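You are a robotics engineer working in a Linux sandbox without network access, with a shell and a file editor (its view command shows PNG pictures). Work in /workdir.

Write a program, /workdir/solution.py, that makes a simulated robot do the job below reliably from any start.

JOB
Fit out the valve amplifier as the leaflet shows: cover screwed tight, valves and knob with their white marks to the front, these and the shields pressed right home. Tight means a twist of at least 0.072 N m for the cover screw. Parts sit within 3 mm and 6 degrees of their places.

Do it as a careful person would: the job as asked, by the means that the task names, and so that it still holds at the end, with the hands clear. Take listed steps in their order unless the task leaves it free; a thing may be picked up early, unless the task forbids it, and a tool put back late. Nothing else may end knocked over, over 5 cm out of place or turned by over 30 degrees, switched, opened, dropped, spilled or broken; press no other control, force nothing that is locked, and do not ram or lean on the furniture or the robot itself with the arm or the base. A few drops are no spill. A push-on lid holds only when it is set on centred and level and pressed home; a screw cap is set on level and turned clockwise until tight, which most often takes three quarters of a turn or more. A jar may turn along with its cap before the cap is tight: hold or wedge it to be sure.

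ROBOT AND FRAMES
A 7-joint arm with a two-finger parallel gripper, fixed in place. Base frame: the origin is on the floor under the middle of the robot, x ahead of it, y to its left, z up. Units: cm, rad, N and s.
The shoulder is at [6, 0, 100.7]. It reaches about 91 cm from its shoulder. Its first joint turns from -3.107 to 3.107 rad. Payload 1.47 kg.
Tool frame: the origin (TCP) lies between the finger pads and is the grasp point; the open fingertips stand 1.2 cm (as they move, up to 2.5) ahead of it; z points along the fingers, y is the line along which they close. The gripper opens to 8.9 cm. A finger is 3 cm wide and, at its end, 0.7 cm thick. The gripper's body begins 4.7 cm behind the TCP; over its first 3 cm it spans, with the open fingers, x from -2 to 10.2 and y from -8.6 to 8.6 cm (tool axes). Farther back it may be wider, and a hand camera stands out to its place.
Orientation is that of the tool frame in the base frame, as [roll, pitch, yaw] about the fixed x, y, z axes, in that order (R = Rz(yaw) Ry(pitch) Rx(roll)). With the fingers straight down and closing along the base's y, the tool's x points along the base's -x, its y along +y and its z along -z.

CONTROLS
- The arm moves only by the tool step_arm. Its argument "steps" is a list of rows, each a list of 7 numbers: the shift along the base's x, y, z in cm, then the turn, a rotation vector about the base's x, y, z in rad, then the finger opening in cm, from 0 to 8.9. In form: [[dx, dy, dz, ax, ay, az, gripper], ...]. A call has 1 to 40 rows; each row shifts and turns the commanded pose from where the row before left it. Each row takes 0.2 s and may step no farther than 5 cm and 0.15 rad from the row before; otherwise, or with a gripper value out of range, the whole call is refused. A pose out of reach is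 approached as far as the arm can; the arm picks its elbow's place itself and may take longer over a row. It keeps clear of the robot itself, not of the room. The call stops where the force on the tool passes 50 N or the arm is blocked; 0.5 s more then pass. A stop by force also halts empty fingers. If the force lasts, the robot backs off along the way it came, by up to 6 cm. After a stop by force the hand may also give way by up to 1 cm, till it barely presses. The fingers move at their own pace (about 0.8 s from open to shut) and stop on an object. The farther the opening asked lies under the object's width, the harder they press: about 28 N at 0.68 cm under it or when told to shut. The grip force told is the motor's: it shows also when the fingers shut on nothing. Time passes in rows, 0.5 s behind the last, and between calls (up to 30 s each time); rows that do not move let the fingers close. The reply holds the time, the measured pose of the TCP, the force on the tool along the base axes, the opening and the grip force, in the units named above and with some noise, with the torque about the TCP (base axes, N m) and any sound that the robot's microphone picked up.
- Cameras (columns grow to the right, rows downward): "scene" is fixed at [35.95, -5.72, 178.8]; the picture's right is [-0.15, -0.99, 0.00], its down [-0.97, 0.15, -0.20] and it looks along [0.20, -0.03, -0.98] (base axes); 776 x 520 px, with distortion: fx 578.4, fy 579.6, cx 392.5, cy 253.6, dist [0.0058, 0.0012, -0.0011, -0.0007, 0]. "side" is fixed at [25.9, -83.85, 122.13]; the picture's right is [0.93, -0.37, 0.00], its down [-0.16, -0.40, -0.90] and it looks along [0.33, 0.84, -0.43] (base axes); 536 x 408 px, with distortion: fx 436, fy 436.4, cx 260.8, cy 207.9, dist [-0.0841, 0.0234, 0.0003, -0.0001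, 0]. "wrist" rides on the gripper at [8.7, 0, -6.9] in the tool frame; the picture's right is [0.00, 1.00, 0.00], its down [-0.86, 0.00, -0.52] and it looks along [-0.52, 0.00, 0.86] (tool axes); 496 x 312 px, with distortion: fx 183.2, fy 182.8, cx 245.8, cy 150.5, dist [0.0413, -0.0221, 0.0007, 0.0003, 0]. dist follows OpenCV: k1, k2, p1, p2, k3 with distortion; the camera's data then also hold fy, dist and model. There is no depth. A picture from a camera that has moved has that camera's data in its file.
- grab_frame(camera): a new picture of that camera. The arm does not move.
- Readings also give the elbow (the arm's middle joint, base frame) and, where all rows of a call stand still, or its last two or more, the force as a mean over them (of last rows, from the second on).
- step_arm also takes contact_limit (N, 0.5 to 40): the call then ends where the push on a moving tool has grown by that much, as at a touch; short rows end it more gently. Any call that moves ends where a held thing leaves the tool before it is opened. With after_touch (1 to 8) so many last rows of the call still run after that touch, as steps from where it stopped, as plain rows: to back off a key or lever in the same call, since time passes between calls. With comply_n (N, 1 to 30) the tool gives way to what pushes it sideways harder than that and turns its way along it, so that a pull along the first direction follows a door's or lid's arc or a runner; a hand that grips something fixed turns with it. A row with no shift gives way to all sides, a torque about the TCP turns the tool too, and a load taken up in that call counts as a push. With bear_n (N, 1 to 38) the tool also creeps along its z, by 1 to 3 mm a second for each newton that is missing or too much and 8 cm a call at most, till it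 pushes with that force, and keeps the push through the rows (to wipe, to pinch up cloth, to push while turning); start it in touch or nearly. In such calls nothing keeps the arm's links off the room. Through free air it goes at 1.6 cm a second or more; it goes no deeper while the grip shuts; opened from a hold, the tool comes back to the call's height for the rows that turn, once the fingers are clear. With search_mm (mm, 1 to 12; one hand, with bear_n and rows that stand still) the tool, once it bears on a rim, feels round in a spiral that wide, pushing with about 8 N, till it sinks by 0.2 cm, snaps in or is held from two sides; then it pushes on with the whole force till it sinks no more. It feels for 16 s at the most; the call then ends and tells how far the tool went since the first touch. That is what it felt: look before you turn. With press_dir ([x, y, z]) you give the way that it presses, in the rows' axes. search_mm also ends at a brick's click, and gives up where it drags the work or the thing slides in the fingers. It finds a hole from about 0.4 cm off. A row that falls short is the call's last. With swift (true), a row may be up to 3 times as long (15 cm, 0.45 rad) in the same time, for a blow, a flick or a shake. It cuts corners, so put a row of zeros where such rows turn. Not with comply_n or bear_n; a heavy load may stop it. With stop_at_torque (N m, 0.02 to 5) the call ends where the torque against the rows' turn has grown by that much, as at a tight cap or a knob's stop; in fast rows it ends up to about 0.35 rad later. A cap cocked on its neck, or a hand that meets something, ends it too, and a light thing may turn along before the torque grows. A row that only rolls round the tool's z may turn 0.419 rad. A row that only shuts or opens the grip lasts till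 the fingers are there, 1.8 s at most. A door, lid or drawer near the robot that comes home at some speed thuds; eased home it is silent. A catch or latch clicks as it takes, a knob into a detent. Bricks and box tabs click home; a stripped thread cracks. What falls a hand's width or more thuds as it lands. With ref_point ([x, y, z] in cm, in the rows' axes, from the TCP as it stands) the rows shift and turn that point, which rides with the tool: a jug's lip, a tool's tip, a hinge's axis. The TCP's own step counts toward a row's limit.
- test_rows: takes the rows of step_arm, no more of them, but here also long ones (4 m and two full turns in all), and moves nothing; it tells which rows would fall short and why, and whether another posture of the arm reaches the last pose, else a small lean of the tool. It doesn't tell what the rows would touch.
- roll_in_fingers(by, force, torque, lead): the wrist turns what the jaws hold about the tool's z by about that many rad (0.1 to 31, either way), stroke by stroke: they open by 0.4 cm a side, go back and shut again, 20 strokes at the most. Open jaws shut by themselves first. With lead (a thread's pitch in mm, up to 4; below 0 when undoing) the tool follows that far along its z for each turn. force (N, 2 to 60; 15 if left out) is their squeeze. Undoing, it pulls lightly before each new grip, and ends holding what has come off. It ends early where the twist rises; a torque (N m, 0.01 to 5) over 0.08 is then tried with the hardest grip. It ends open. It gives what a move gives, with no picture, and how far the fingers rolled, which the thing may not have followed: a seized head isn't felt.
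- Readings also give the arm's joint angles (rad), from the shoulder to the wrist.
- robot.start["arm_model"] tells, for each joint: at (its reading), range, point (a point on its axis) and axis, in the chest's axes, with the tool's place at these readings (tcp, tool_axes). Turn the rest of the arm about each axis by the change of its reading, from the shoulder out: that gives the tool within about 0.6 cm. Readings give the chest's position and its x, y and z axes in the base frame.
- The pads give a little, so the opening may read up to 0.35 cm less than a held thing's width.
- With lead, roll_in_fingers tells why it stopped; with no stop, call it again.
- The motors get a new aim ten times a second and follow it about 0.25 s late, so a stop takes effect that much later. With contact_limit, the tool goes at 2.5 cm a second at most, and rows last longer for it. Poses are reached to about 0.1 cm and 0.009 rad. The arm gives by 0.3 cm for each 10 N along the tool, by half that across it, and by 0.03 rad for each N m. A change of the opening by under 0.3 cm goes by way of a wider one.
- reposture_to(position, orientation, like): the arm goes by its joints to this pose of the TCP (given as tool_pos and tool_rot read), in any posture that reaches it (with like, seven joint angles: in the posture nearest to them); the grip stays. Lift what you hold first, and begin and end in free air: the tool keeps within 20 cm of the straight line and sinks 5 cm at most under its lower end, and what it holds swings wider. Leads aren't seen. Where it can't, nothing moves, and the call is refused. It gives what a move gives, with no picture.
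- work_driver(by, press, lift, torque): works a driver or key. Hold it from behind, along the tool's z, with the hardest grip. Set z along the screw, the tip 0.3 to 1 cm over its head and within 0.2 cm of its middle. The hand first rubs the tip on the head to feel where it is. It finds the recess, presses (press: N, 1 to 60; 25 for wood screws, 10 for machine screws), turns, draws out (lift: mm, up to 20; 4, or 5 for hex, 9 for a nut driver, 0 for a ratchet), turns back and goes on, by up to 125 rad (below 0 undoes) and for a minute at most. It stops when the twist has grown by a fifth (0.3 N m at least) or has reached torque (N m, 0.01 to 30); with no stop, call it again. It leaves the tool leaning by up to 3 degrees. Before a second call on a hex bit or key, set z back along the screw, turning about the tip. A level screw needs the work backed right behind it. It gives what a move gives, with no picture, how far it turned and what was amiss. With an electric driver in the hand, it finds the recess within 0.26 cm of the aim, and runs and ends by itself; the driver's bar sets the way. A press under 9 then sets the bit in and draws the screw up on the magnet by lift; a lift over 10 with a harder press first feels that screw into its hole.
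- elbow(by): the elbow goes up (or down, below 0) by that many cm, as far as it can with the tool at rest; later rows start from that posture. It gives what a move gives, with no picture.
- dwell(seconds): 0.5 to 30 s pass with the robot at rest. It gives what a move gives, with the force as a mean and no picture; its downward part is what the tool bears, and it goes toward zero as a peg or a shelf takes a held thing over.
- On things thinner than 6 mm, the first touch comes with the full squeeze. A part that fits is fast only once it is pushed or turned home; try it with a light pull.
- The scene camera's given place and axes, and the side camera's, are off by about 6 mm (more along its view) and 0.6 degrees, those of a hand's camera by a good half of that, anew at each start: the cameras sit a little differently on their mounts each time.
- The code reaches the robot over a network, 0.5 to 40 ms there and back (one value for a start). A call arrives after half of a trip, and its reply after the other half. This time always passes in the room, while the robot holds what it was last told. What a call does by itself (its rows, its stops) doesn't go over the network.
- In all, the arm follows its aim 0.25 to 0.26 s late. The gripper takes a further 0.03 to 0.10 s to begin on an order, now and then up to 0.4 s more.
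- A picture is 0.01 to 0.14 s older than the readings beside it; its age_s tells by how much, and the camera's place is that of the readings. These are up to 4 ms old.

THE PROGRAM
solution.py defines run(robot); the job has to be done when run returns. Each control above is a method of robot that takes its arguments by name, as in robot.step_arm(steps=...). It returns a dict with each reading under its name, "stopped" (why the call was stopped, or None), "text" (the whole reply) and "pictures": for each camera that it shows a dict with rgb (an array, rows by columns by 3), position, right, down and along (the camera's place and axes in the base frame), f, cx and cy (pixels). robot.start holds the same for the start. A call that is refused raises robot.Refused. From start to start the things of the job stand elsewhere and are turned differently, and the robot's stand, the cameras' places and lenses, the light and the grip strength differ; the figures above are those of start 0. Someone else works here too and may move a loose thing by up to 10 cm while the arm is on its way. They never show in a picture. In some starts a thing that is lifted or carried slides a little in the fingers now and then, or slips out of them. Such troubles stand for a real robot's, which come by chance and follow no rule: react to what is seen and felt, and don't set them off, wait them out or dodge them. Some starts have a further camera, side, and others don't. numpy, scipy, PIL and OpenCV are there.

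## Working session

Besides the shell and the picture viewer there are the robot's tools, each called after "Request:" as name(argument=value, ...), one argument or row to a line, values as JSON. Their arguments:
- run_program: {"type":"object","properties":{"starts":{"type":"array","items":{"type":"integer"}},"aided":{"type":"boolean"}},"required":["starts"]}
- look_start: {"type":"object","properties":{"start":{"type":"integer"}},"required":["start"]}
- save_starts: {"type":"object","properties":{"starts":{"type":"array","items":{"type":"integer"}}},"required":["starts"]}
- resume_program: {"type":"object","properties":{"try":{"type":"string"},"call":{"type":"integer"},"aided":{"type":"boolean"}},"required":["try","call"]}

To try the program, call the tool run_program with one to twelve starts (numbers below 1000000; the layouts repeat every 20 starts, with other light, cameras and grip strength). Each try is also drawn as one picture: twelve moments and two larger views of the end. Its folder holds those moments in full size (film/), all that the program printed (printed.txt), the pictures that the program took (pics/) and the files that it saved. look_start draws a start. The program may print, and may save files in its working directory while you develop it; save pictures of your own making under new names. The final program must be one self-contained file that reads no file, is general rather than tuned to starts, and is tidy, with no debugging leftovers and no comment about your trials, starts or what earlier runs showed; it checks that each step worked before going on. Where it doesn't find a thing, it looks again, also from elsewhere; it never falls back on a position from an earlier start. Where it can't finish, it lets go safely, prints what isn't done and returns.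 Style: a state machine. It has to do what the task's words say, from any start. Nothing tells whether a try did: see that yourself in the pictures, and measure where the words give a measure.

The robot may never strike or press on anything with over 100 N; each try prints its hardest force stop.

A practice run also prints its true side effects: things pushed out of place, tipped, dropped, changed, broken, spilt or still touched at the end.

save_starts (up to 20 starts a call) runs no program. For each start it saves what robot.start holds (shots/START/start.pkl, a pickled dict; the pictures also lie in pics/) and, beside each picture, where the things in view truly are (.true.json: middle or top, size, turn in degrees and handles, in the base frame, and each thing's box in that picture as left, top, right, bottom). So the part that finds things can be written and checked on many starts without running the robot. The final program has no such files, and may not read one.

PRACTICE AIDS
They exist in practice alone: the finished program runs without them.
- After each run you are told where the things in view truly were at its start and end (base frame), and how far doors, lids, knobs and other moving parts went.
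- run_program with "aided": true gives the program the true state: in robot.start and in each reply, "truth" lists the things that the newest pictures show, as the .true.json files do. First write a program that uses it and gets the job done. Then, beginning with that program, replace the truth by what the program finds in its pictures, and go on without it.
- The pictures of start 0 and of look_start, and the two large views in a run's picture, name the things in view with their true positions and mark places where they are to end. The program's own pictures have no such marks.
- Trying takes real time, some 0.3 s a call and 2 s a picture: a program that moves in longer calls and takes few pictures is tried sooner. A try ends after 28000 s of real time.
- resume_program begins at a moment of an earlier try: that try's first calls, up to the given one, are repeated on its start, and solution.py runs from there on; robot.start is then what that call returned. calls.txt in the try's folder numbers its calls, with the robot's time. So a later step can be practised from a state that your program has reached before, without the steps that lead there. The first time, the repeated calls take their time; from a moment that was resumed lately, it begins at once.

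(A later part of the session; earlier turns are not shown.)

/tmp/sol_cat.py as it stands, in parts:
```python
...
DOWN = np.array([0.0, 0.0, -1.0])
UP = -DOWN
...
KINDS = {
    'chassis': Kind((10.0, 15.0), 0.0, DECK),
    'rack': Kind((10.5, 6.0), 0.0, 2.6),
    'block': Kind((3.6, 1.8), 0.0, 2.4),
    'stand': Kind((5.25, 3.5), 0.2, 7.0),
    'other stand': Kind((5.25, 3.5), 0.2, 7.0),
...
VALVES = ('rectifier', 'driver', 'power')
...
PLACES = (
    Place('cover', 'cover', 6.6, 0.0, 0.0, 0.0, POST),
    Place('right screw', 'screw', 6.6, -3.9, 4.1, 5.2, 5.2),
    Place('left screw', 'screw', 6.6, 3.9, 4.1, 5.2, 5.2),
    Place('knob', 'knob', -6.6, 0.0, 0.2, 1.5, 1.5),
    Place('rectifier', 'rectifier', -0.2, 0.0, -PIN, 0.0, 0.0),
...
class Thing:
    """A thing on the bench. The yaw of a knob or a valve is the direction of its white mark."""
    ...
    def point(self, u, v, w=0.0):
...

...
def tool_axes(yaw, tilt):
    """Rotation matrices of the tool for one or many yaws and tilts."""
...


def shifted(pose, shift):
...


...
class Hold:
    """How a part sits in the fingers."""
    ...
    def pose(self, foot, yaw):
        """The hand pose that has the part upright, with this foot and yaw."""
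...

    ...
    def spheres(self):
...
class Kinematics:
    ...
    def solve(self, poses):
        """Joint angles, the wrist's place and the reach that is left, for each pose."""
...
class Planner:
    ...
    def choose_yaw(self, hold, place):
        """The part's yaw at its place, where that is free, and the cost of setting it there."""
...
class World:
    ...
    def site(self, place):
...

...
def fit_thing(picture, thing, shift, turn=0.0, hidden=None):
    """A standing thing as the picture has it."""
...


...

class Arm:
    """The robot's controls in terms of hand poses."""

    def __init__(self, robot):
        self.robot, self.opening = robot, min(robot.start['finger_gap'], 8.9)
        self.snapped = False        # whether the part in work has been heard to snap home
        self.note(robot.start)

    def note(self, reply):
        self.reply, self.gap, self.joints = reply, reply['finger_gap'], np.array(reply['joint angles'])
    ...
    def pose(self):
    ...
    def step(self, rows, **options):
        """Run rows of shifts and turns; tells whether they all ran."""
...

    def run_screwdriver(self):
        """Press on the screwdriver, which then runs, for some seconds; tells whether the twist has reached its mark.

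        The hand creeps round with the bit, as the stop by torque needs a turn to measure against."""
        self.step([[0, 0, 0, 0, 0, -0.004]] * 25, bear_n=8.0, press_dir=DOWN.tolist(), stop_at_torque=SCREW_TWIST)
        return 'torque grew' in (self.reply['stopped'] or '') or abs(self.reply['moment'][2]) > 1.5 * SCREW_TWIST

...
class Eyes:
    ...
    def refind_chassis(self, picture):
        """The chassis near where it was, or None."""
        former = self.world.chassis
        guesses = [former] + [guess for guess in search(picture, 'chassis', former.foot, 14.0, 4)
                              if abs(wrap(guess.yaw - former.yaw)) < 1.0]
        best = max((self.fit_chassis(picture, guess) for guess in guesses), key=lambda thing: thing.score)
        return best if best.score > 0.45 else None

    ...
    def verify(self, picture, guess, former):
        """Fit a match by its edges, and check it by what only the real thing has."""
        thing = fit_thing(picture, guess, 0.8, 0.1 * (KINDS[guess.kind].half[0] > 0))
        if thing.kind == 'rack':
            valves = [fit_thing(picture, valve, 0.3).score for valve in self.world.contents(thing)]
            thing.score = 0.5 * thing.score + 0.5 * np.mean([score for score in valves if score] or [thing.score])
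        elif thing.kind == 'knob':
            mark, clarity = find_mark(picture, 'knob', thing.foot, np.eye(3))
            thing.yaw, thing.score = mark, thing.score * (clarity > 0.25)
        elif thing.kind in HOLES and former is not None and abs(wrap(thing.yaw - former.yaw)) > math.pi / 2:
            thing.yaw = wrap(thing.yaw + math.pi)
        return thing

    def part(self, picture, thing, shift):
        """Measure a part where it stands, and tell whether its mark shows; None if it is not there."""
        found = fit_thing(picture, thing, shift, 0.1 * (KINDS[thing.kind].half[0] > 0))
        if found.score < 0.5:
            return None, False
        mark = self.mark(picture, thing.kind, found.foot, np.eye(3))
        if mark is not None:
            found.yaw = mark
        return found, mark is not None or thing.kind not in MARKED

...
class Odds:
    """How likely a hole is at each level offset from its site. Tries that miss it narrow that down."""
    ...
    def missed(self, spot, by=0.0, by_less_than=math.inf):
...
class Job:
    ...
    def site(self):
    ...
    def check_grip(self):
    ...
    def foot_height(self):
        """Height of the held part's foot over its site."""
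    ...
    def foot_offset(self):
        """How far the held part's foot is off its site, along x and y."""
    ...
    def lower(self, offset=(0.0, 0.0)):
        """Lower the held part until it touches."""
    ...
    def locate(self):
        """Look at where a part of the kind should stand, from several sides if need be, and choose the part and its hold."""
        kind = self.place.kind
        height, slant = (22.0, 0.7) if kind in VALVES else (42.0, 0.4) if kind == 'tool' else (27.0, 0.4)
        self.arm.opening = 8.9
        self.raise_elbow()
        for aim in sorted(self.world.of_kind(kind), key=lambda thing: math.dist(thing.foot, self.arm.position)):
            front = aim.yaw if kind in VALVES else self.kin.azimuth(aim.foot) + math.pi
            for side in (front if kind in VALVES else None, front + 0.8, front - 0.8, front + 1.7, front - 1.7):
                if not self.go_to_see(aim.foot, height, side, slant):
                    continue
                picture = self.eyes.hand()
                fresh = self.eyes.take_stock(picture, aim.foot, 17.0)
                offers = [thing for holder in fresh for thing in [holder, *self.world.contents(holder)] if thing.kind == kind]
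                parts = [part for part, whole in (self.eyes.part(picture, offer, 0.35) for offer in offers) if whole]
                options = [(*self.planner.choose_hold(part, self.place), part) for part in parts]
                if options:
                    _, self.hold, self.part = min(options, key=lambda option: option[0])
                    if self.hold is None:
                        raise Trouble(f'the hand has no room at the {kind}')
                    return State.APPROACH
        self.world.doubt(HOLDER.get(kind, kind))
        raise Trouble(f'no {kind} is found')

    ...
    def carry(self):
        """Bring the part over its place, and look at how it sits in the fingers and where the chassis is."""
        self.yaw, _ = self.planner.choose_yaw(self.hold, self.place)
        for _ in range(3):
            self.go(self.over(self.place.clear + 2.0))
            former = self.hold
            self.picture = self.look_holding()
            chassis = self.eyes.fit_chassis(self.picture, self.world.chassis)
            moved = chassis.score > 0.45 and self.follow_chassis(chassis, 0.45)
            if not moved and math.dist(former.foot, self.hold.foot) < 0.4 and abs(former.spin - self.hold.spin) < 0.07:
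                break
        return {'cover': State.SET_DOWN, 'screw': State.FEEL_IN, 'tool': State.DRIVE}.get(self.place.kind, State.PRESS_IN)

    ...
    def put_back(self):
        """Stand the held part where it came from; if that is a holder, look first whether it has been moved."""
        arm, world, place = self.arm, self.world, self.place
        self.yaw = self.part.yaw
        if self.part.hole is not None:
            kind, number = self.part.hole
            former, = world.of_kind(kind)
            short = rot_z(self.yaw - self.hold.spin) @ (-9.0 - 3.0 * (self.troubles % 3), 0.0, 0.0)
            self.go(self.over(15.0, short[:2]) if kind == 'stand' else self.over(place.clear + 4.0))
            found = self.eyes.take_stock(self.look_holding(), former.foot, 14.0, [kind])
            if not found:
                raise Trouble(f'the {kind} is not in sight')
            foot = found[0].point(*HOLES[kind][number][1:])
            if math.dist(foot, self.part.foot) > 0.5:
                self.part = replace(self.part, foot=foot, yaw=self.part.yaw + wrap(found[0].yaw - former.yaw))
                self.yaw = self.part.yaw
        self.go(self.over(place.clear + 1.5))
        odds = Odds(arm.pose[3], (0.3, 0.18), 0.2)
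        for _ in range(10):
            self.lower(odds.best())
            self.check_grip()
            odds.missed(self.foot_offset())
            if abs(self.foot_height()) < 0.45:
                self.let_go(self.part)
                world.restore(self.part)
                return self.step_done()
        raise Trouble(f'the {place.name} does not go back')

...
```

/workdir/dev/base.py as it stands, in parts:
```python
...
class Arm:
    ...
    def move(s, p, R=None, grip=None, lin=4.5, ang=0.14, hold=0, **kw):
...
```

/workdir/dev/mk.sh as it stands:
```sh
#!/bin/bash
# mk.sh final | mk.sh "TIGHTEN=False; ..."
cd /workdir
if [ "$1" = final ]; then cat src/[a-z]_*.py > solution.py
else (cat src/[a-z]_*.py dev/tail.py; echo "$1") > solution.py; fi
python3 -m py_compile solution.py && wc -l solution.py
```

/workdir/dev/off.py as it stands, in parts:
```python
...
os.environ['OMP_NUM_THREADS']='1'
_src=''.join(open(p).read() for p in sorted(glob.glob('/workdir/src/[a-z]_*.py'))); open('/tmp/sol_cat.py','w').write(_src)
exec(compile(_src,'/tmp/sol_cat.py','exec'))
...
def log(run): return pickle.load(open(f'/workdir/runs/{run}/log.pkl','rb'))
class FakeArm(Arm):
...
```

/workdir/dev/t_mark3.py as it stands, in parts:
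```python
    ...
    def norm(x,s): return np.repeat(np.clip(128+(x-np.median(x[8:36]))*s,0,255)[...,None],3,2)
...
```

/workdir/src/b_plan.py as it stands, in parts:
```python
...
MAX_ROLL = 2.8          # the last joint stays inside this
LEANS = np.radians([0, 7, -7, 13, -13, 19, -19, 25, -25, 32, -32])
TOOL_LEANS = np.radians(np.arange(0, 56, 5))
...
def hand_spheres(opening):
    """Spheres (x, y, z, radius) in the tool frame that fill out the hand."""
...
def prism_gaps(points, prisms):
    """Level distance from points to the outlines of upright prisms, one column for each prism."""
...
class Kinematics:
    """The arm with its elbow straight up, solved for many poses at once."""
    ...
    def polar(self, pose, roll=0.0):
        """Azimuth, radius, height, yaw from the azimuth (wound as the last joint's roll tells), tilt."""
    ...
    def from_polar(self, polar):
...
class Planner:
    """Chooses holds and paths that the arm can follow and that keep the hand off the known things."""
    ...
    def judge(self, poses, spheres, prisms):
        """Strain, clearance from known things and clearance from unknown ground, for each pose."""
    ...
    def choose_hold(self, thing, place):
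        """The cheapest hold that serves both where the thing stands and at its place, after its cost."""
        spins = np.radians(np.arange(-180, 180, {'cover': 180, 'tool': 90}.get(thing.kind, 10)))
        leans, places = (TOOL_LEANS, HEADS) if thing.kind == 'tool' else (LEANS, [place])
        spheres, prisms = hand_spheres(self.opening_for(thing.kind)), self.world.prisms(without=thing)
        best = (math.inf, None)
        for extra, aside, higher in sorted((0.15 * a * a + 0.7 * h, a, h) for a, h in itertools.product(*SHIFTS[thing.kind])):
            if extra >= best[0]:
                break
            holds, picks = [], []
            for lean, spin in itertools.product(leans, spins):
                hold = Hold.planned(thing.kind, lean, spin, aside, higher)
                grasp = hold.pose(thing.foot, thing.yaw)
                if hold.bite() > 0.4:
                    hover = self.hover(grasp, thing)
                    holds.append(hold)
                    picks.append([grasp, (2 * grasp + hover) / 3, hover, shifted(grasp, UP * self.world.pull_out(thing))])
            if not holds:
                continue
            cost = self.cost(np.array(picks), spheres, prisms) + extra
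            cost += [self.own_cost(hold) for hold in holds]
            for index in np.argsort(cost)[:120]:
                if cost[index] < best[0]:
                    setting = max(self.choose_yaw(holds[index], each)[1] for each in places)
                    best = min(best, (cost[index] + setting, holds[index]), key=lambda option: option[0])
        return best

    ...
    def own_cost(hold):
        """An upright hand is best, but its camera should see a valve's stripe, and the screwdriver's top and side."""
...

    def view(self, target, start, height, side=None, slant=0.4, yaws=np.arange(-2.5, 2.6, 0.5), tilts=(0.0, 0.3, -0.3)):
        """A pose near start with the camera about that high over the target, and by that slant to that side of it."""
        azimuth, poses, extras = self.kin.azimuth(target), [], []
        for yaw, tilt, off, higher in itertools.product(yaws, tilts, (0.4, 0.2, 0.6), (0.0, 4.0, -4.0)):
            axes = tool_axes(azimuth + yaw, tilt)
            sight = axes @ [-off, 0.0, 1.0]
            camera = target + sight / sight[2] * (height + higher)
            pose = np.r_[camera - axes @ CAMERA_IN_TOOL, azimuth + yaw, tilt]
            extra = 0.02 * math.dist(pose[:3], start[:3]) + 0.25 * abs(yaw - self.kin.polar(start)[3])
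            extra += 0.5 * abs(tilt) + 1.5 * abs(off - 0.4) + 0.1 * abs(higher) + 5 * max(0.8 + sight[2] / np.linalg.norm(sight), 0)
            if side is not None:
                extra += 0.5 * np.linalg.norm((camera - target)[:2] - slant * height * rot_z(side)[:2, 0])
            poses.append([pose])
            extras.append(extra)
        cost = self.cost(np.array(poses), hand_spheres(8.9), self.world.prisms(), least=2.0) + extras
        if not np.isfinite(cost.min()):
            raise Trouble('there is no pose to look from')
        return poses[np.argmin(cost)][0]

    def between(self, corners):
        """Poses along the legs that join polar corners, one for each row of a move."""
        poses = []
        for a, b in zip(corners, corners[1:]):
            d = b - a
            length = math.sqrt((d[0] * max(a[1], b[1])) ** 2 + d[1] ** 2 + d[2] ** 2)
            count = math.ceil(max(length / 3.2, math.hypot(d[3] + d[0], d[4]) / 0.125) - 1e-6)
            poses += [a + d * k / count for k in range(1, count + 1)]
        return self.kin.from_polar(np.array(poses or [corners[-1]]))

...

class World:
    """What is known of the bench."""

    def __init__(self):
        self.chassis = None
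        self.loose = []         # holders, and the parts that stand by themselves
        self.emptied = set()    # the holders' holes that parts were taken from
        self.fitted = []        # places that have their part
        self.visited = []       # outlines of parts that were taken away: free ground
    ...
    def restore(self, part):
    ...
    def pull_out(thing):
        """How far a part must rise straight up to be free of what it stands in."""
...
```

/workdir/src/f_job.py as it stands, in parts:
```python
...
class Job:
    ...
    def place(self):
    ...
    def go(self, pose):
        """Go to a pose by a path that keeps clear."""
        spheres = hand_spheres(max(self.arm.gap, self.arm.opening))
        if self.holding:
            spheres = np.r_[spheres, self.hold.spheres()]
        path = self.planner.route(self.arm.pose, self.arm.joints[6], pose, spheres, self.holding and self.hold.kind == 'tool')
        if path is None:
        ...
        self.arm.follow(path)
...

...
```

```bash
cd /workdir; cp -r src src_036; python3 - <<'E'
import re
def sub(path, old, new):
    s=open(path).read(); assert s.count(old)==1,(path,old,s.count(old)); open(path,'w').write(s.replace(old,new))
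p='src/b_plan.py'
s=open(p).read()
i=s.index('    def between(self, corners):'); j=s.index('class World:')
s=s[:i]+'''    def between(self, corners, pace=3.2):
        """Poses along the legs that join polar corners, one for each row of a move."""
        poses = []
        for a, b in zip(corners, corners[1:]):
            d = b - a
            length = math.sqrt((d[0] * max(a[1], b[1])) ** 2 + d[1] ** 2 + d[2] ** 2)
            count = math.ceil(max(length / pace, math.hypot(d[3] + d[0], d[4]) / 0.125) - 1e-6)
            poses += [a + d * k / count for k in range(1, count + 1)]
        return self.kin.from_polar(np.array(poses or [corners[-1]]))

    def route(self, start, roll, goal, spheres, held):
        """A path that keeps clear, or None. A part is carried low where that can be done."""
        ends, prisms = np.array([start, goal]), self.world.prisms()
        end_strain, end_gap, _, _ = self.judge(ends, spheres, prisms)
        a, b = self.kin.polar(start, roll), self.kin.polar(goal)

        def wanted_gap(path, margin, axes=3):
            away = np.linalg.norm(path[:, None, :axes] - ends[:, :axes], axis=2)
            return np.minimum((end_gap + 0.25 * away).min(1), margin)

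        def best_of(paths, margin, per_height):
            best = (math.inf, None)
            for path in sorted(paths, key=len):
                if 0.03 * len(path) >= best[0]:
                    break
                strain, gap, unknown, rolls = self.judge(path, spheres, prisms)
                wanted = wanted_gap(path, margin)
                allowed = np.where(np.arange(len(path)) < 4, max(1.1, end_strain[0]), 1.1)
                jumps = np.abs(np.diff(rolls))[3:]
                if (strain > allowed).any() or (jumps > 0.6).any() or (gap < np.minimum(wanted - 0.3, 0.5)).any():
                    continue
                cost = 0.03 * len(path) + 1.5 * max((wanted - gap).max(), 0) + 0.3 * max(-unknown.min(), 0)
                best = min(best, (cost + per_height * (path[:, 2] - ends[:, 2].min()).sum(), path), key=lambda option: option[0])
            return best[1]

        path = None
        if held not in (None, 'tool'):
            tracks = [np.r_[[start], self.between(corners, 1.5)] for corners in self.tracks(a, b)]
            path = best_of([self.skim(track, ends, spheres, prisms, wanted_gap(track, LOW_GAP, 2)) for track in tracks], LOW_GAP, 0.01)
        return best_of(map(self.between, self.arches(a, b, held == 'tool')), 3.0, 0.0) if path is None else path

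    @staticmethod
    def arches(a, b, steady):
        """Polar corners of ways that go up, across and down; steady ones keep the tilt."""
        yield [a, b]
        for rise, radius, early in itertools.product((0, 3, 6, 10, 14, 19), (99, 68, 62, 54, 45), (0.0, 0.5, 1.0)):
            if (radius < 99 and radius >= max(a[1], b[1])) or (early and radius == 99):
                continue
            height, sides = max(a[2], b[2]) + rise, []
            for end in (a, b):
                straight = np.r_[end[:2], end[2] + early * (height - end[2]), end[3:]]
                upright = end[1] > radius and not steady
                sides.append([end, straight, np.r_[end[0], min(end[1], radius), height, end[3], end[4] * (not upright)]])
            yield sides[0] + sides[1][::-1]

    def tracks(self, a, b):
        """Polar corners of level ways: the direct one, and those over the free ends of the chassis' deck."""
        b = np.r_[b[:2], a[2], b[3:]]
        yield [a, b]
        for u, v in itertools.product((-7.0, -1.0), (-14.0, 14.0)):
            spot = self.world.chassis.point(u, v)
            before, after = (math.dist(spot[:2], self.kin.from_polar(end)[:2]) for end in (a, b))
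            middle = a + (b - a) * before / (before + after)
            yield [a, np.r_[self.kin.polar(np.r_[spot, 0.0, 0.0])[:2], middle[2:]], b]

    def skim(self, track, ends, spheres, prisms, aside):
        """Raise a level track, in ramps, over all that it passes closer than aside, and join it to its ends."""
        centres = track[:, None, :3] + np.einsum('nij,kj->nki', tool_axes(track[:, 3], track[:, 4]), spheres[:, :3])
        passed = prism_gaps(centres, prisms) - spheres[:, 3, None] < np.maximum(aside - 0.05, 0.0)[:, None, None]
        ground = np.where(passed, prisms[:, 6], 0.0).max(2).clip(self.world.bench + CLUTTER)
        needed = track[:, 2] + (ground + LOW_GAP + spheres[:, 3] - centres[..., 2]).max(1)
        needed[[0, -1]] = np.maximum(needed[[0, -1]], ends[:, 2])
        rows = np.arange(len(track))
        path = np.c_[track[:, :2], (needed - 2.0 * np.abs(rows[:, None] - rows)).max(1), track[:, 3:]]
        up, down = (np.linspace(low, high, 1 + math.ceil((high[2] - low[2]) / 2.0))
                    for low, high in ((ends[0], path[0]), (np.r_[ends[1, :3], path[-1, 3:]], path[-1])))
        return np.r_[up[1:], path[1:], down[::-1][1:]]


'''+s[j:]
open(p,'w').write(s)
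sub(p,"LEANS = np.radians([0, 7,","LOW_GAP = 2.0           # how far a carried part keeps off what it passes\nCLUTTER = 2.0           # height of what may lie on the bench unseen\nLEANS = np.radians([0, 7,")
sub(p,"            cost += [self.own_cost(hold) for hold in holds]\n","            cost += [self.own_cost(hold) + 0.05 * abs(self.kin.polar(pick[0])[3]) for hold, pick in zip(holds, picks)]\n")
sub(p,"tilts=(0.0, 0.3, -0.3)):","tilts=(0.0, 0.3, -0.3, 0.6)):")
p='src/f_job.py'
sub(p,"pose, spheres, self.holding and self.hold.kind == 'tool')","pose, spheres, self.hold.kind if self.holding else None)")
E
cat > dev/t_low.py <<'E'
# low carries offline: from the pose after the grasp to the place
exec(open('dev/off.py').read())
import time
for run in sys.argv[1:]:
    D=log(run); kin=Kinematics(D['start']); L=D['log']
    for e,n in zip(L,L[1:]):
        if e['state']=='grasp' and n['state']=='carry' and e['hold']['kind']!='tool':
            w,arm,eyes,P=restore(n); pl=Planner(kin,w); h=Hold(**n['hold']); part=Thing(**e['part']); place=[p for p in PLACES if p.name==n['step'][1]][0]
            a0=FakeArm(e); start=shifted(a0.pose,UP*w.pull_out(part)); goal=arm.pose; sp=np.r_[hand_spheres(arm.gap),h.spheres()]
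            t=time.time(); new=pl.route(start,a0.joints[6],goal,sp,h.kind); t=time.time()-t; old=pl.route(start,a0.joints[6],goal,sp,None)
            def d(p):
                if p is None: return 'None'
                f=np.array([q[:3]+tool_axes(*q[3:])@h.foot for q in p]); g=pl.judge(p,sp,w.prisms())[1]
                return f"n={len(p)} top={f[:,2].max()-73:.1f} mean={f[:,2].mean()-73:.1f} gap={g.min():.1f}/{np.median(g):.1f} step={np.linalg.norm(np.diff(np.r_[[start],p][:,:3],axis=0),axis=1).max():.1f}"
            print(run[4:],place.name.ljust(18),d(new),'|',d(old),f'{t:.2f}s')
E
python3 dev/t_low.py 036_start15 036_start17 035_start2
```

```text
start15 cover              n=29 top=13.5 mean=11.8 gap=1.4/2.0 step=2.2 | n=32 top=15.7 mean=14.7 gap=1.4/4.3 step=3.0 0.02s
start15 right screw        n=27 top=13.1 mean=8.5 gap=1.8/2.4 step=2.4 | n=18 top=15.9 mean=14.7 gap=1.8/4.9 step=3.1 0.02s
start15 left screw         n=35 top=13.1 mean=8.2 gap=1.9/2.3 step=2.4 | n=17 top=16.0 mean=14.3 gap=1.9/4.9 step=3.0 0.02s
start15 knob               n=23 top=14.0 mean=10.2 gap=1.8/2.5 step=2.5 | n=16 top=15.1 mean=12.8 gap=1.8/5.0 step=3.0 0.01s
start15 rectifier          n=19 top=13.1 mean=8.8 gap=2.0/2.0 step=2.5 | n=16 top=14.0 mean=12.5 gap=2.1/4.2 step=3.0 0.01s
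start15 right driver valve n=50 top=17.3 mean=10.0 gap=1.8/2.3 step=2.2 | n=56 top=18.9 mean=18.0 gap=1.8/6.9 step=3.1 0.02s
start15 right shield       n=19 top=15.7 mean=9.4 gap=2.0/3.1 step=2.5 | n=15 top=18.7 mean=15.6 gap=2.3/7.8 step=3.0 0.02s
start15 left shield        n=22 top=16.4 mean=13.3 gap=1.6/2.6 step=2.5 | n=24 top=18.6 mean=16.7 gap=1.7/5.0 step=3.0 0.01s
start15 right power valve  n=48 top=17.3 mean=11.9 gap=1.6/2.5 step=2.3 | n=54 top=17.8 mean=16.8 gap=1.6/6.2 step=2.8 0.02s
start15 left power valve   n=18 top=13.1 mean=8.4 gap=1.6/2.4 step=2.4 | n=11 top=10.8 mean=8.9 gap=1.6/3.8 step=3.0 0.01s
start17 cover              n=23 top=13.4 mean=11.7 gap=1.7/2.0 step=2.5 | n=14 top=15.9 mean=13.5 gap=1.7/4.5 step=3.0 0.02s
start17 right screw        n=25 top=13.0 mean=9.1 gap=1.9/2.7 step=2.4 | n=15 top=15.9 mean=14.5 gap=1.9/5.4 step=3.1 0.02s
start17 left screw         n=33 top=13.9 mean=9.3 gap=1.9/2.5 step=2.4 | n=18 top=16.1 mean=14.4 gap=1.9/5.0 step=3.1 0.02s
start17 knob               n=24 top=13.0 mean=9.5 gap=1.8/2.4 step=2.4 | n=16 top=9.3 mean=8.2 gap=1.8/2.4 step=2.4 0.01s
start17 rectifier          n=19 top=13.0 mean=9.0 gap=2.0/2.0 step=2.4 | n=13 top=13.8 mean=11.9 gap=2.0/3.4 step=3.0 0.01s
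start17 right driver valve n=49 top=15.7 mean=10.0 gap=2.0/2.3 step=2.1 | n=55 top=12.1 mean=11.7 gap=2.0/7.0 step=2.9 0.02s
start17 left driver valve  n=13 top=9.1 mean=7.6 gap=1.8/2.0 step=2.4 | n=11 top=11.9 mean=10.9 gap=1.8/4.9 step=3.0 0.01s
start17 right shield       n=12 top=15.3 mean=10.3 gap=2.0/2.7 step=2.5 | n=14 top=15.3 mean=12.8 gap=2.0/4.4 step=2.4 0.01s
start17 left shield        n=33 top=16.3 mean=10.2 gap=2.0/3.2 step=2.4 | n=31 top=18.3 mean=16.8 gap=2.0/7.9 step=3.0 0.02s
start17 right power valve  n=47 top=17.2 mean=12.2 gap=1.7/2.7 step=2.3 | n=56 top=21.7 mean=20.2 gap=1.7/9.0 step=3.0 0.02s
start17 left power valve   n=17 top=13.0 mean=8.5 gap=1.7/2.9 step=2.4 | n=12 top=13.8 mean=11.8 gap=1.7/4.2 step=3.0 0.01s
start2 cover              n=29 top=13.3 mean=10.9 gap=1.6/2.4 step=2.4 | n=31 top=15.7 mean=14.6 gap=1.6/4.5 step=3.0 0.02s
start2 right screw        n=29 top=12.9 mean=7.9 gap=1.5/2.2 step=2.5 | n=27 top=15.9 mean=14.8 gap=2.0/5.0 step=3.0 0.02s
start2 left screw         n=29 top=13.8 mean=12.3 gap=1.9/2.3 step=2.5 | n=17 top=15.8 mean=14.6 gap=1.9/4.5 step=3.1 0.02s
start2 knob               n=24 top=13.8 mean=10.7 gap=2.0/2.5 step=2.5 | n=19 top=15.2 mean=13.2 gap=2.0/4.6 step=3.0 0.01s
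start2 rectifier          n=19 top=11.7 mean=8.1 gap=1.7/2.0 step=2.4 | n=14 top=13.5 mean=11.6 gap=1.7/4.0 step=3.0 0.01s
start2 right driver valve n=50 top=13.1 mean=10.0 gap=2.0/2.3 step=2.1 | n=54 top=15.1 mean=14.6 gap=2.0/6.5 step=3.1 0.02s
start2 right shield       n=22 top=15.4 mean=9.0 gap=2.0/2.6 step=2.2 | n=27 top=18.4 mean=16.7 gap=2.2/7.3 step=3.0 0.02s
start2 left shield        n=31 top=17.1 mean=10.0 gap=2.0/2.9 step=2.5 | n=20 top=18.2 mean=15.9 gap=2.0/7.6 step=3.1 0.02s
start2 right power valve  n=50 top=17.1 mean=11.6 gap=1.8/2.5 step=2.2 | n=57 top=21.9 mean=20.4 gap=1.8/8.8 step=3.1 0.02s
start2 left power valve   n=16 top=12.2 mean=8.1 gap=1.7/2.4 step=2.4 | n=10 top=10.9 mean=9.0 gap=1.7/4.5 step=3.0 0.01s
```

```bash
cd /workdir; sed -i 's|            print(run\[4:\],place.name.ljust(18)|            if os.environ.get("K")==h.kind: print(np.array([np.r_[rot_z(-w.chassis.yaw)@(q[:3]+tool_axes(*q[3:])@h.foot-w.chassis.foot),q[3]] for q in new]).T.round(1))\n            elif "K" not in os.environ: print(run[4:],place.name.ljust(18)|' dev/t_low.py; K=knob python3 dev/t_low.py 036_start15 036_start17 035_start2 036_start1;  K=shield python3 dev/t_low.py 036_start15 036_start17
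```

```text
[[20.7 20.7 19.4 18.  16.7 15.4 14.  12.7 11.3 10.   8.6  7.3  5.9  4.5  3.2  1.8  0.4 -1.  -2.4 -3.7 -5.1 -6.5 -6.5]
 [-9.2 -9.2 -8.6 -8.  -7.4 -6.8 -6.3 -5.7 -5.2 -4.7 -4.2 -3.7 -3.3 -2.8 -2.4 -2.  -1.6 -1.2 -0.8 -0.5 -0.2  0.2  0.2]
 [ 2.5  4.   4.   5.1  7.1  8.7 10.7 12.6 13.  13.9 13.9 13.9 13.9 13.9 13.5 13.  12.6 10.6  8.9  9.3  9.3  9.3  9.1]
 [ 2.2  2.2  2.2  2.1  2.1  2.1  2.   2.   1.9  1.9  1.9  1.8  1.8  1.7  1.7  1.6  1.6  1.6  1.5  1.5  1.4  1.4  1.4]]
[[  9.3   9.3   9.3   8.3   7.3   6.4   5.4   4.3   3.3   2.3   1.2   0.1  -0.2  -0.7  -1.1  -1.6  -2.1  -2.7  -3.3  -3.9  -4.5  -5.2  -5.9  -6.6]
 [-21.1 -21.1 -21.1 -20.3 -19.4 -18.6 -17.7 -16.9 -16.1 -15.4 -14.6 -13.9 -12.6 -11.3 -10.1  -8.9  -7.7  -6.5  -5.3  -4.2  -3.1  -2.   -1.    0. ]
 [  2.8   4.6   6.4   8.4  10.4  12.4  13.   13.   13.   13.   13.   11.    9.    7.9   8.7   9.1   9.1   9.1   9.1   9.1   9.1   9.3   9.3   9.3]
 [  0.7   0.7   0.7   0.6   0.5   0.5   0.4   0.3   0.3   0.2   0.2   0.1   0.   -0.   -0.1  -0.1  -0.2  -0.2  -0.3  -0.3  -0.4  -0.4  -0.5  -0.5]]
[[ 18.2  18.2  18.2  17.1  15.9  14.8  13.6  12.4  11.2  10.    8.8   7.5   6.3   5.    3.8   2.5   1.2  -0.1  -1.4  -2.7  -4.   -5.3  -6.6  -6.6]
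 [-14.7 -14.7 -14.7 -13.7 -12.8 -11.9 -11.  -10.2  -9.4  -8.6  -7.8  -7.   -6.3  -5.5  -4.8  -4.2  -3.5  -2.9  -2.2  -1.6  -1.1  -0.5  -0.   -0. ]
 [  2.6   4.2   5.7   7.7   9.7  11.7  12.6  13.   13.   13.   13.5  13.9  13.9  13.9  13.9  13.5  13.   12.6  10.7   8.7   9.3   9.3   9.3   9.3]
 [ -0.7  -0.7  -0.7  -0.8  -0.9  -0.9  -1.   -1.1  -1.1  -1.2  -1.3  -1.3  -1.4  -1.5  -1.5  -1.6  -1.7  -1.8  -1.8  -1.9  -2.   -2.   -2.1  -2.1]]
[[ 11.2  11.2  11.2  11.2   9.9   8.5   7.2   5.8   4.4   3.1   1.7   0.3  -1.   -1.3  -1.6  -1.9  -2.3  -2.7  -3.2  -3.7  -4.2  -4.8  -5.4  -6.1  -6.8  -6.8]
 [-19.2 -19.2 -19.2 -19.2 -18.6 -18.  -17.4 -16.8 -16.2 -15.7 -15.1 -14.6 -14.  -12.7 -11.4 -10.1  -8.8  -7.6  -6.4  -5.2  -4.1  -3.   -2.   -1.   -0.   -0. ]
 [  2.9   4.9   6.8   8.8  10.8  12.7  13.   13.   13.   13.   13.   12.7  10.8   8.8   8.5   8.8   9.1   9.1   9.1   9.1   9.1   9.1   9.3   9.3   9.3   9.2]
 [  1.3   1.3   1.3   1.3   1.2   1.1   1.1   1.    0.9   0.8   0.7   0.7   0.6   0.6   0.5   0.5   0.5   0.4   0.4   0.4   0.3   0.3   0.3   0.2   0.2   0.2]]
[[ -9.4  -9.4  -8.5  -7.5  -6.6  -5.8  -5.   -4.2  -3.5  -2.8  -2.2  -1.6  -1.   -1.7  -2.5  -3.3  -4.1  -4.9  -5.8]
 [-28.  -28.  -26.8 -25.7 -24.5 -23.2 -22.  -20.7 -19.4 -18.1 -16.7 -15.4 -14.  -12.7 -11.4 -10.2  -9.   -7.8  -6.7]
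 [  2.5   4.    4.    5.2   7.2   9.2   9.2   9.2   7.2   7.8   7.8   7.8   9.3  11.3  13.3  15.3  15.3  15.3  15.6]
 [  0.5   0.5   0.5   0.4   0.4   0.4   0.3   0.3   0.2   0.2   0.1   0.1   0.1   0.   -0.1  -0.1  -0.2  -0.2  -0.3]]
[[ -9.8  -9.8  -9.8  -9.1  -8.5  -8.   -7.5  -7.1  -6.7  -6.3  -6.   -5.8  -5.6  -5.4  -5.3  -5.3  -5.3  -5.3  -5.4  -5.6  -5.8  -6. ]
 [-18.7 -18.7 -18.7 -17.4 -16.1 -14.8 -13.5 -12.2 -10.8  -9.5  -8.1  -6.8  -5.4  -4.   -2.7  -1.3   0.1   1.4   2.8   4.1   5.5   6.8]
 [  2.6   4.2   5.8   7.8   9.   11.   13.   15.   15.9  15.9  15.9  15.9  15.9  15.9  16.3  16.3  16.3  16.3  15.3  15.3  15.3  15.6]
 [ -2.1  -2.1  -2.1  -2.   -1.9  -1.8  -1.7  -1.5  -1.4  -1.3  -1.2  -1.1  -1.   -0.9  -0.8  -0.7  -0.6  -0.4  -0.3  -0.2  -0.1  -0. ]]
[[ -7.7  -7.7  -7.7  -7.5  -7.3  -7.2  -7.   -6.7  -6.5  -6.3  -6.1  -6. ]
 [-19.3 -19.3 -19.3 -18.  -16.6 -15.3 -14.  -12.5 -11.1  -9.7  -8.2  -6.8]
 [  2.6   4.2   5.8   7.8   7.8   9.3  11.3  13.3  15.3  15.3  15.3  15.3]
 [ -1.2  -1.2  -1.2  -1.1  -1.   -0.9  -0.8  -0.7  -0.6  -0.5  -0.4  -0.3]]
[[ -2.7  -2.7  -2.7  -2.8  -2.9  -3.1  -3.2  -3.4  -3.7  -3.9  -4.2  -4.5  -4.9  -5.2  -5.6  -6.1  -6.5  -7.   -6.7  -6.4  -6.2  -6.   -5.8  -5.7  -5.6  -5.5  -5.5  -5.5  -5.6  -5.7  -5.8  -6.
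   -6.2]
 [-34.6 -34.6 -33.2 -31.8 -30.4 -29.  -27.7 -26.4 -25.  -23.7 -22.4 -21.2 -19.9 -18.7 -17.5 -16.3 -15.1 -14.  -12.6 -11.2  -9.8  -8.4  -7.1  -5.7  -4.3  -2.9  -1.5  -0.1   1.2   2.6   4.    5.3
    6.7]
 [  2.5   4.    4.    4.    4.    4.    4.    4.    4.    4.    4.    4.    4.9   6.9   7.8   9.   11.   13.   15.   15.9  15.9  15.9  15.9  15.9  15.9  15.9  16.3  16.3  16.3  15.3  15.3  15.3
   15.3]
 [ -3.   -3.   -2.9  -2.8  -2.7  -2.6  -2.5  -2.4  -2.3  -2.3  -2.2  -2.1  -2.   -1.9  -1.8  -1.7  -1.6  -1.5  -1.4  -1.3  -1.2  -1.1  -1.   -0.9  -0.8  -0.7  -0.6  -0.5  -0.4  -0.3  -0.2  -0.1
   -0. ]]
```

```bash
cd /workdir; cat > dev/ed.py <<'E'
def sub(path, old, new):
    path='/workdir/src/'+[f for f in __import__('os').listdir('/workdir/src') if f.startswith(path) and f.endswith('.py')][0]
    s=open(path).read(); assert s.count(old)==1,(path,old,s.count(old)); open(path,'w').write(s.replace(old,new))
E
python3 - <<'E'
exec(open('dev/ed.py').read())
sub('e',"        return best if best.score > 0.45 else None","        return best if best.score > CHASSIS_FIT else None")
sub('e',"""class Arm:
""","""CHASSIS_FIT = 0.62      # with most of its landmarks hidden, the chassis fits nearly this well in wrong places


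class Arm:
""")
sub('f',"chassis.score > 0.45 and","chassis.score > CHASSIS_FIT and")
sub('e',"""        elif thing.kind == 'knob':
            mark,""","""        elif thing.kind == 'shield':
            thing.score = 0.5 * (thing.score + guess.score)
        elif thing.kind == 'knob':
            mark,""")
sub('e',"""        found = fit_thing(picture, thing, shift, 0.1 * (KINDS[thing.kind].half[0] > 0))
        if found.score < 0.5:
""","""        found = fit_thing(picture, thing, shift, {'cover': 0.1, 'tool': 0.3}.get(thing.kind, 0.0))
        if found.score < (0.36 if thing.kind == 'shield' else 0.5):     # a shield mirrors the bench
""")
sub('e',"""    def run_screwdriver(self):""","""    def feel_round(self):
        \"\"\"Bear on a rim and spiral until what is held sinks in.\"\"\"
        self.step(np.zeros((4, 6)), bear_n=5.0, search_mm=5.0, press_dir=DOWN.tolist())

    def run_screwdriver(self):""")
sub('f',"""            for side in (front if kind in VALVES else None, front + 0.8,""","""            for side in (front if kind in (*VALVES, 'tool') else None, front + 0.8,""")
sub('f',"""                parts = [part for part, whole in (self.eyes.part(picture, offer, 0.35) for offer in offers) if whole]
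""","""                if kind == 'tool' and not offers:       # from close by it may hide its stand
                    offers = [aim]
                seen = [self.eyes.part(picture, offer, 0.9 if kind == 'tool' else 0.35) for offer in offers]
                parts = [part for part, whole in seen if whole]
""")
sub('f',"""        odds = Odds(arm.pose[3], (0.3, 0.18), 0.2)
        for _ in range(10):
            self.lower(odds.best())
            self.check_grip()
            odds.missed(self.foot_offset())
            if abs(self.foot_height()) < 0.45:
""","""        odds = Odds(arm.pose[3], (0.4, 0.25), 0.45)
        for _ in range(5):
            self.lower(odds.best())
            odds.missed(self.foot_offset())
            if self.part.hole is not None and self.foot_height() > 0.6:
                arm.feel_round()
            self.check_grip()
            if abs(self.foot_height()) < 0.6:
""")
E
cat > /tmp/v.py <<'E'
exec(open('dev/off.py').read())
for run in ('036_start15','035_start2'):
    D=log(run); kin=Kinematics(D['start']); L=D['log']
    for e,n in zip(L,L[1:]):
        if e['state']=='grasp' and n['state']=='recover':
            w,arm,eyes,P=restore(n); pl=Planner(kin,w); h=Hold(**n['hold']); part=Thing(**e['part']); place=[p for p in PLACES if p.name==n['step'][1]][0]
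            a0=FakeArm(e); start=shifted(a0.pose,UP*w.pull_out(part)); yaw,c=pl.choose_yaw(h,place); goal=h.pose(w.site(place)+UP*(place.clear+2),yaw); sp=np.r_[hand_spheres(arm.gap),h.spheres()]
            print(run,place.name,start,goal,c,kin.polar(start,a0.joints[6]),kin.polar(goal),a0.joints, kin.solve(np.array([start,goal]))[0])
            print(pl.judge(np.array([start,goal]),sp,w.prisms()))
            for k in (h.kind,None):
                p=pl.route(start,a0.joints[6],goal,sp,k); print(k,None if p is None else len(p))
E
python3 /tmp/v.py; grep -A8 "no clear way" runs/036_start15/trace.txt | cut -c1-160 | head -30
```

```text
036_start15 left driver valve [47.57 19.65 83.33 -2.96 -0.12] [42.77  3.88 88.83  2.44 -0.12] 0.2649889584818713 [ 0.44 45.99 83.33  2.88 -0.12] [ 0.11 36.99 88.83  2.34 -0.12] [ 0.64  0.17 -0.19  2.39  0.01  0.47 -2.88] [[ 0.45  0.11  0.    2.37 -0.06  0.55 -2.82]
 [ 0.15 -0.28  0.    2.59 -0.13  0.75 -2.2 ]]
(array([1.08, 0.  ]), array([1., 2.]), array([12.97, 21.72]), array([-2.82, -2.2 ]))
driver 13
None None
035_start2 left driver valve [59.3  26.86 83.08 -2.83 -0.23] [57.9  13.74 88.58  2.44 -0.23] 0.1089280331791116 [ 0.47 59.68 83.08  2.98 -0.23] [ 0.26 53.68 88.58  2.18 -0.23] [-0.23  0.68  0.79  1.88 -0.83  0.67 -2.43] [[ 0.47  0.45  0.    1.93 -0.07  0.54 -2.92]
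 [ 0.32  0.24  0.    2.03 -0.28  0.78 -1.93]]
(array([1.39, 0.  ]), array([1., 2.]), array([14.8 , 20.16]), array([-2.92, -1.93]))
driver None
None None
carry: there is no clear way
#276 t=465.3 recover left driver valve
#279 t=471.4 carry left driver valve
   hold [ 0.86 -0.    6.43] lean -6.2 spin 39.3
   in hand driver [42.7   4.   82.46] s=0.00 err [-0.1   0.1   0.26] yaw -0.2 tilt 0
   fit chassis [48.78 -3.   73.07] s=0.85 err [-0.02  0.    0.07] yaw -0.1 tilt 0
#281 t=474.6 press_in left driver valve
      #282 foot [ 0.03 -0.02  1.76] line [-0.5, -0.1, -0.8] Mz=-0.02 gap=2.8 
      #283 foot [0.07 0.14 0.43] line [0.3, 0.6, 0.0] Mz=-0.02 gap=2.8 
```

```bash
cd /workdir; python3 - <<'E'
exec(open('dev/ed.py').read())
sub('b',"allowed = np.where(np.arange(len(path)) < 4, max(1.1, end_strain[0]), 1.1)","allowed = np.interp(np.arange(len(path)), (4, 16), (max(end_strain[0], 1.0) + 0.1, 1.1))")
E
python3 /tmp/v.py | grep -v "^(\|^ \|^03"; dev/mk.sh "VERBOSE=False"
```

```text
driver 13
None 12
driver 11
None 13
2021 solution.py
```

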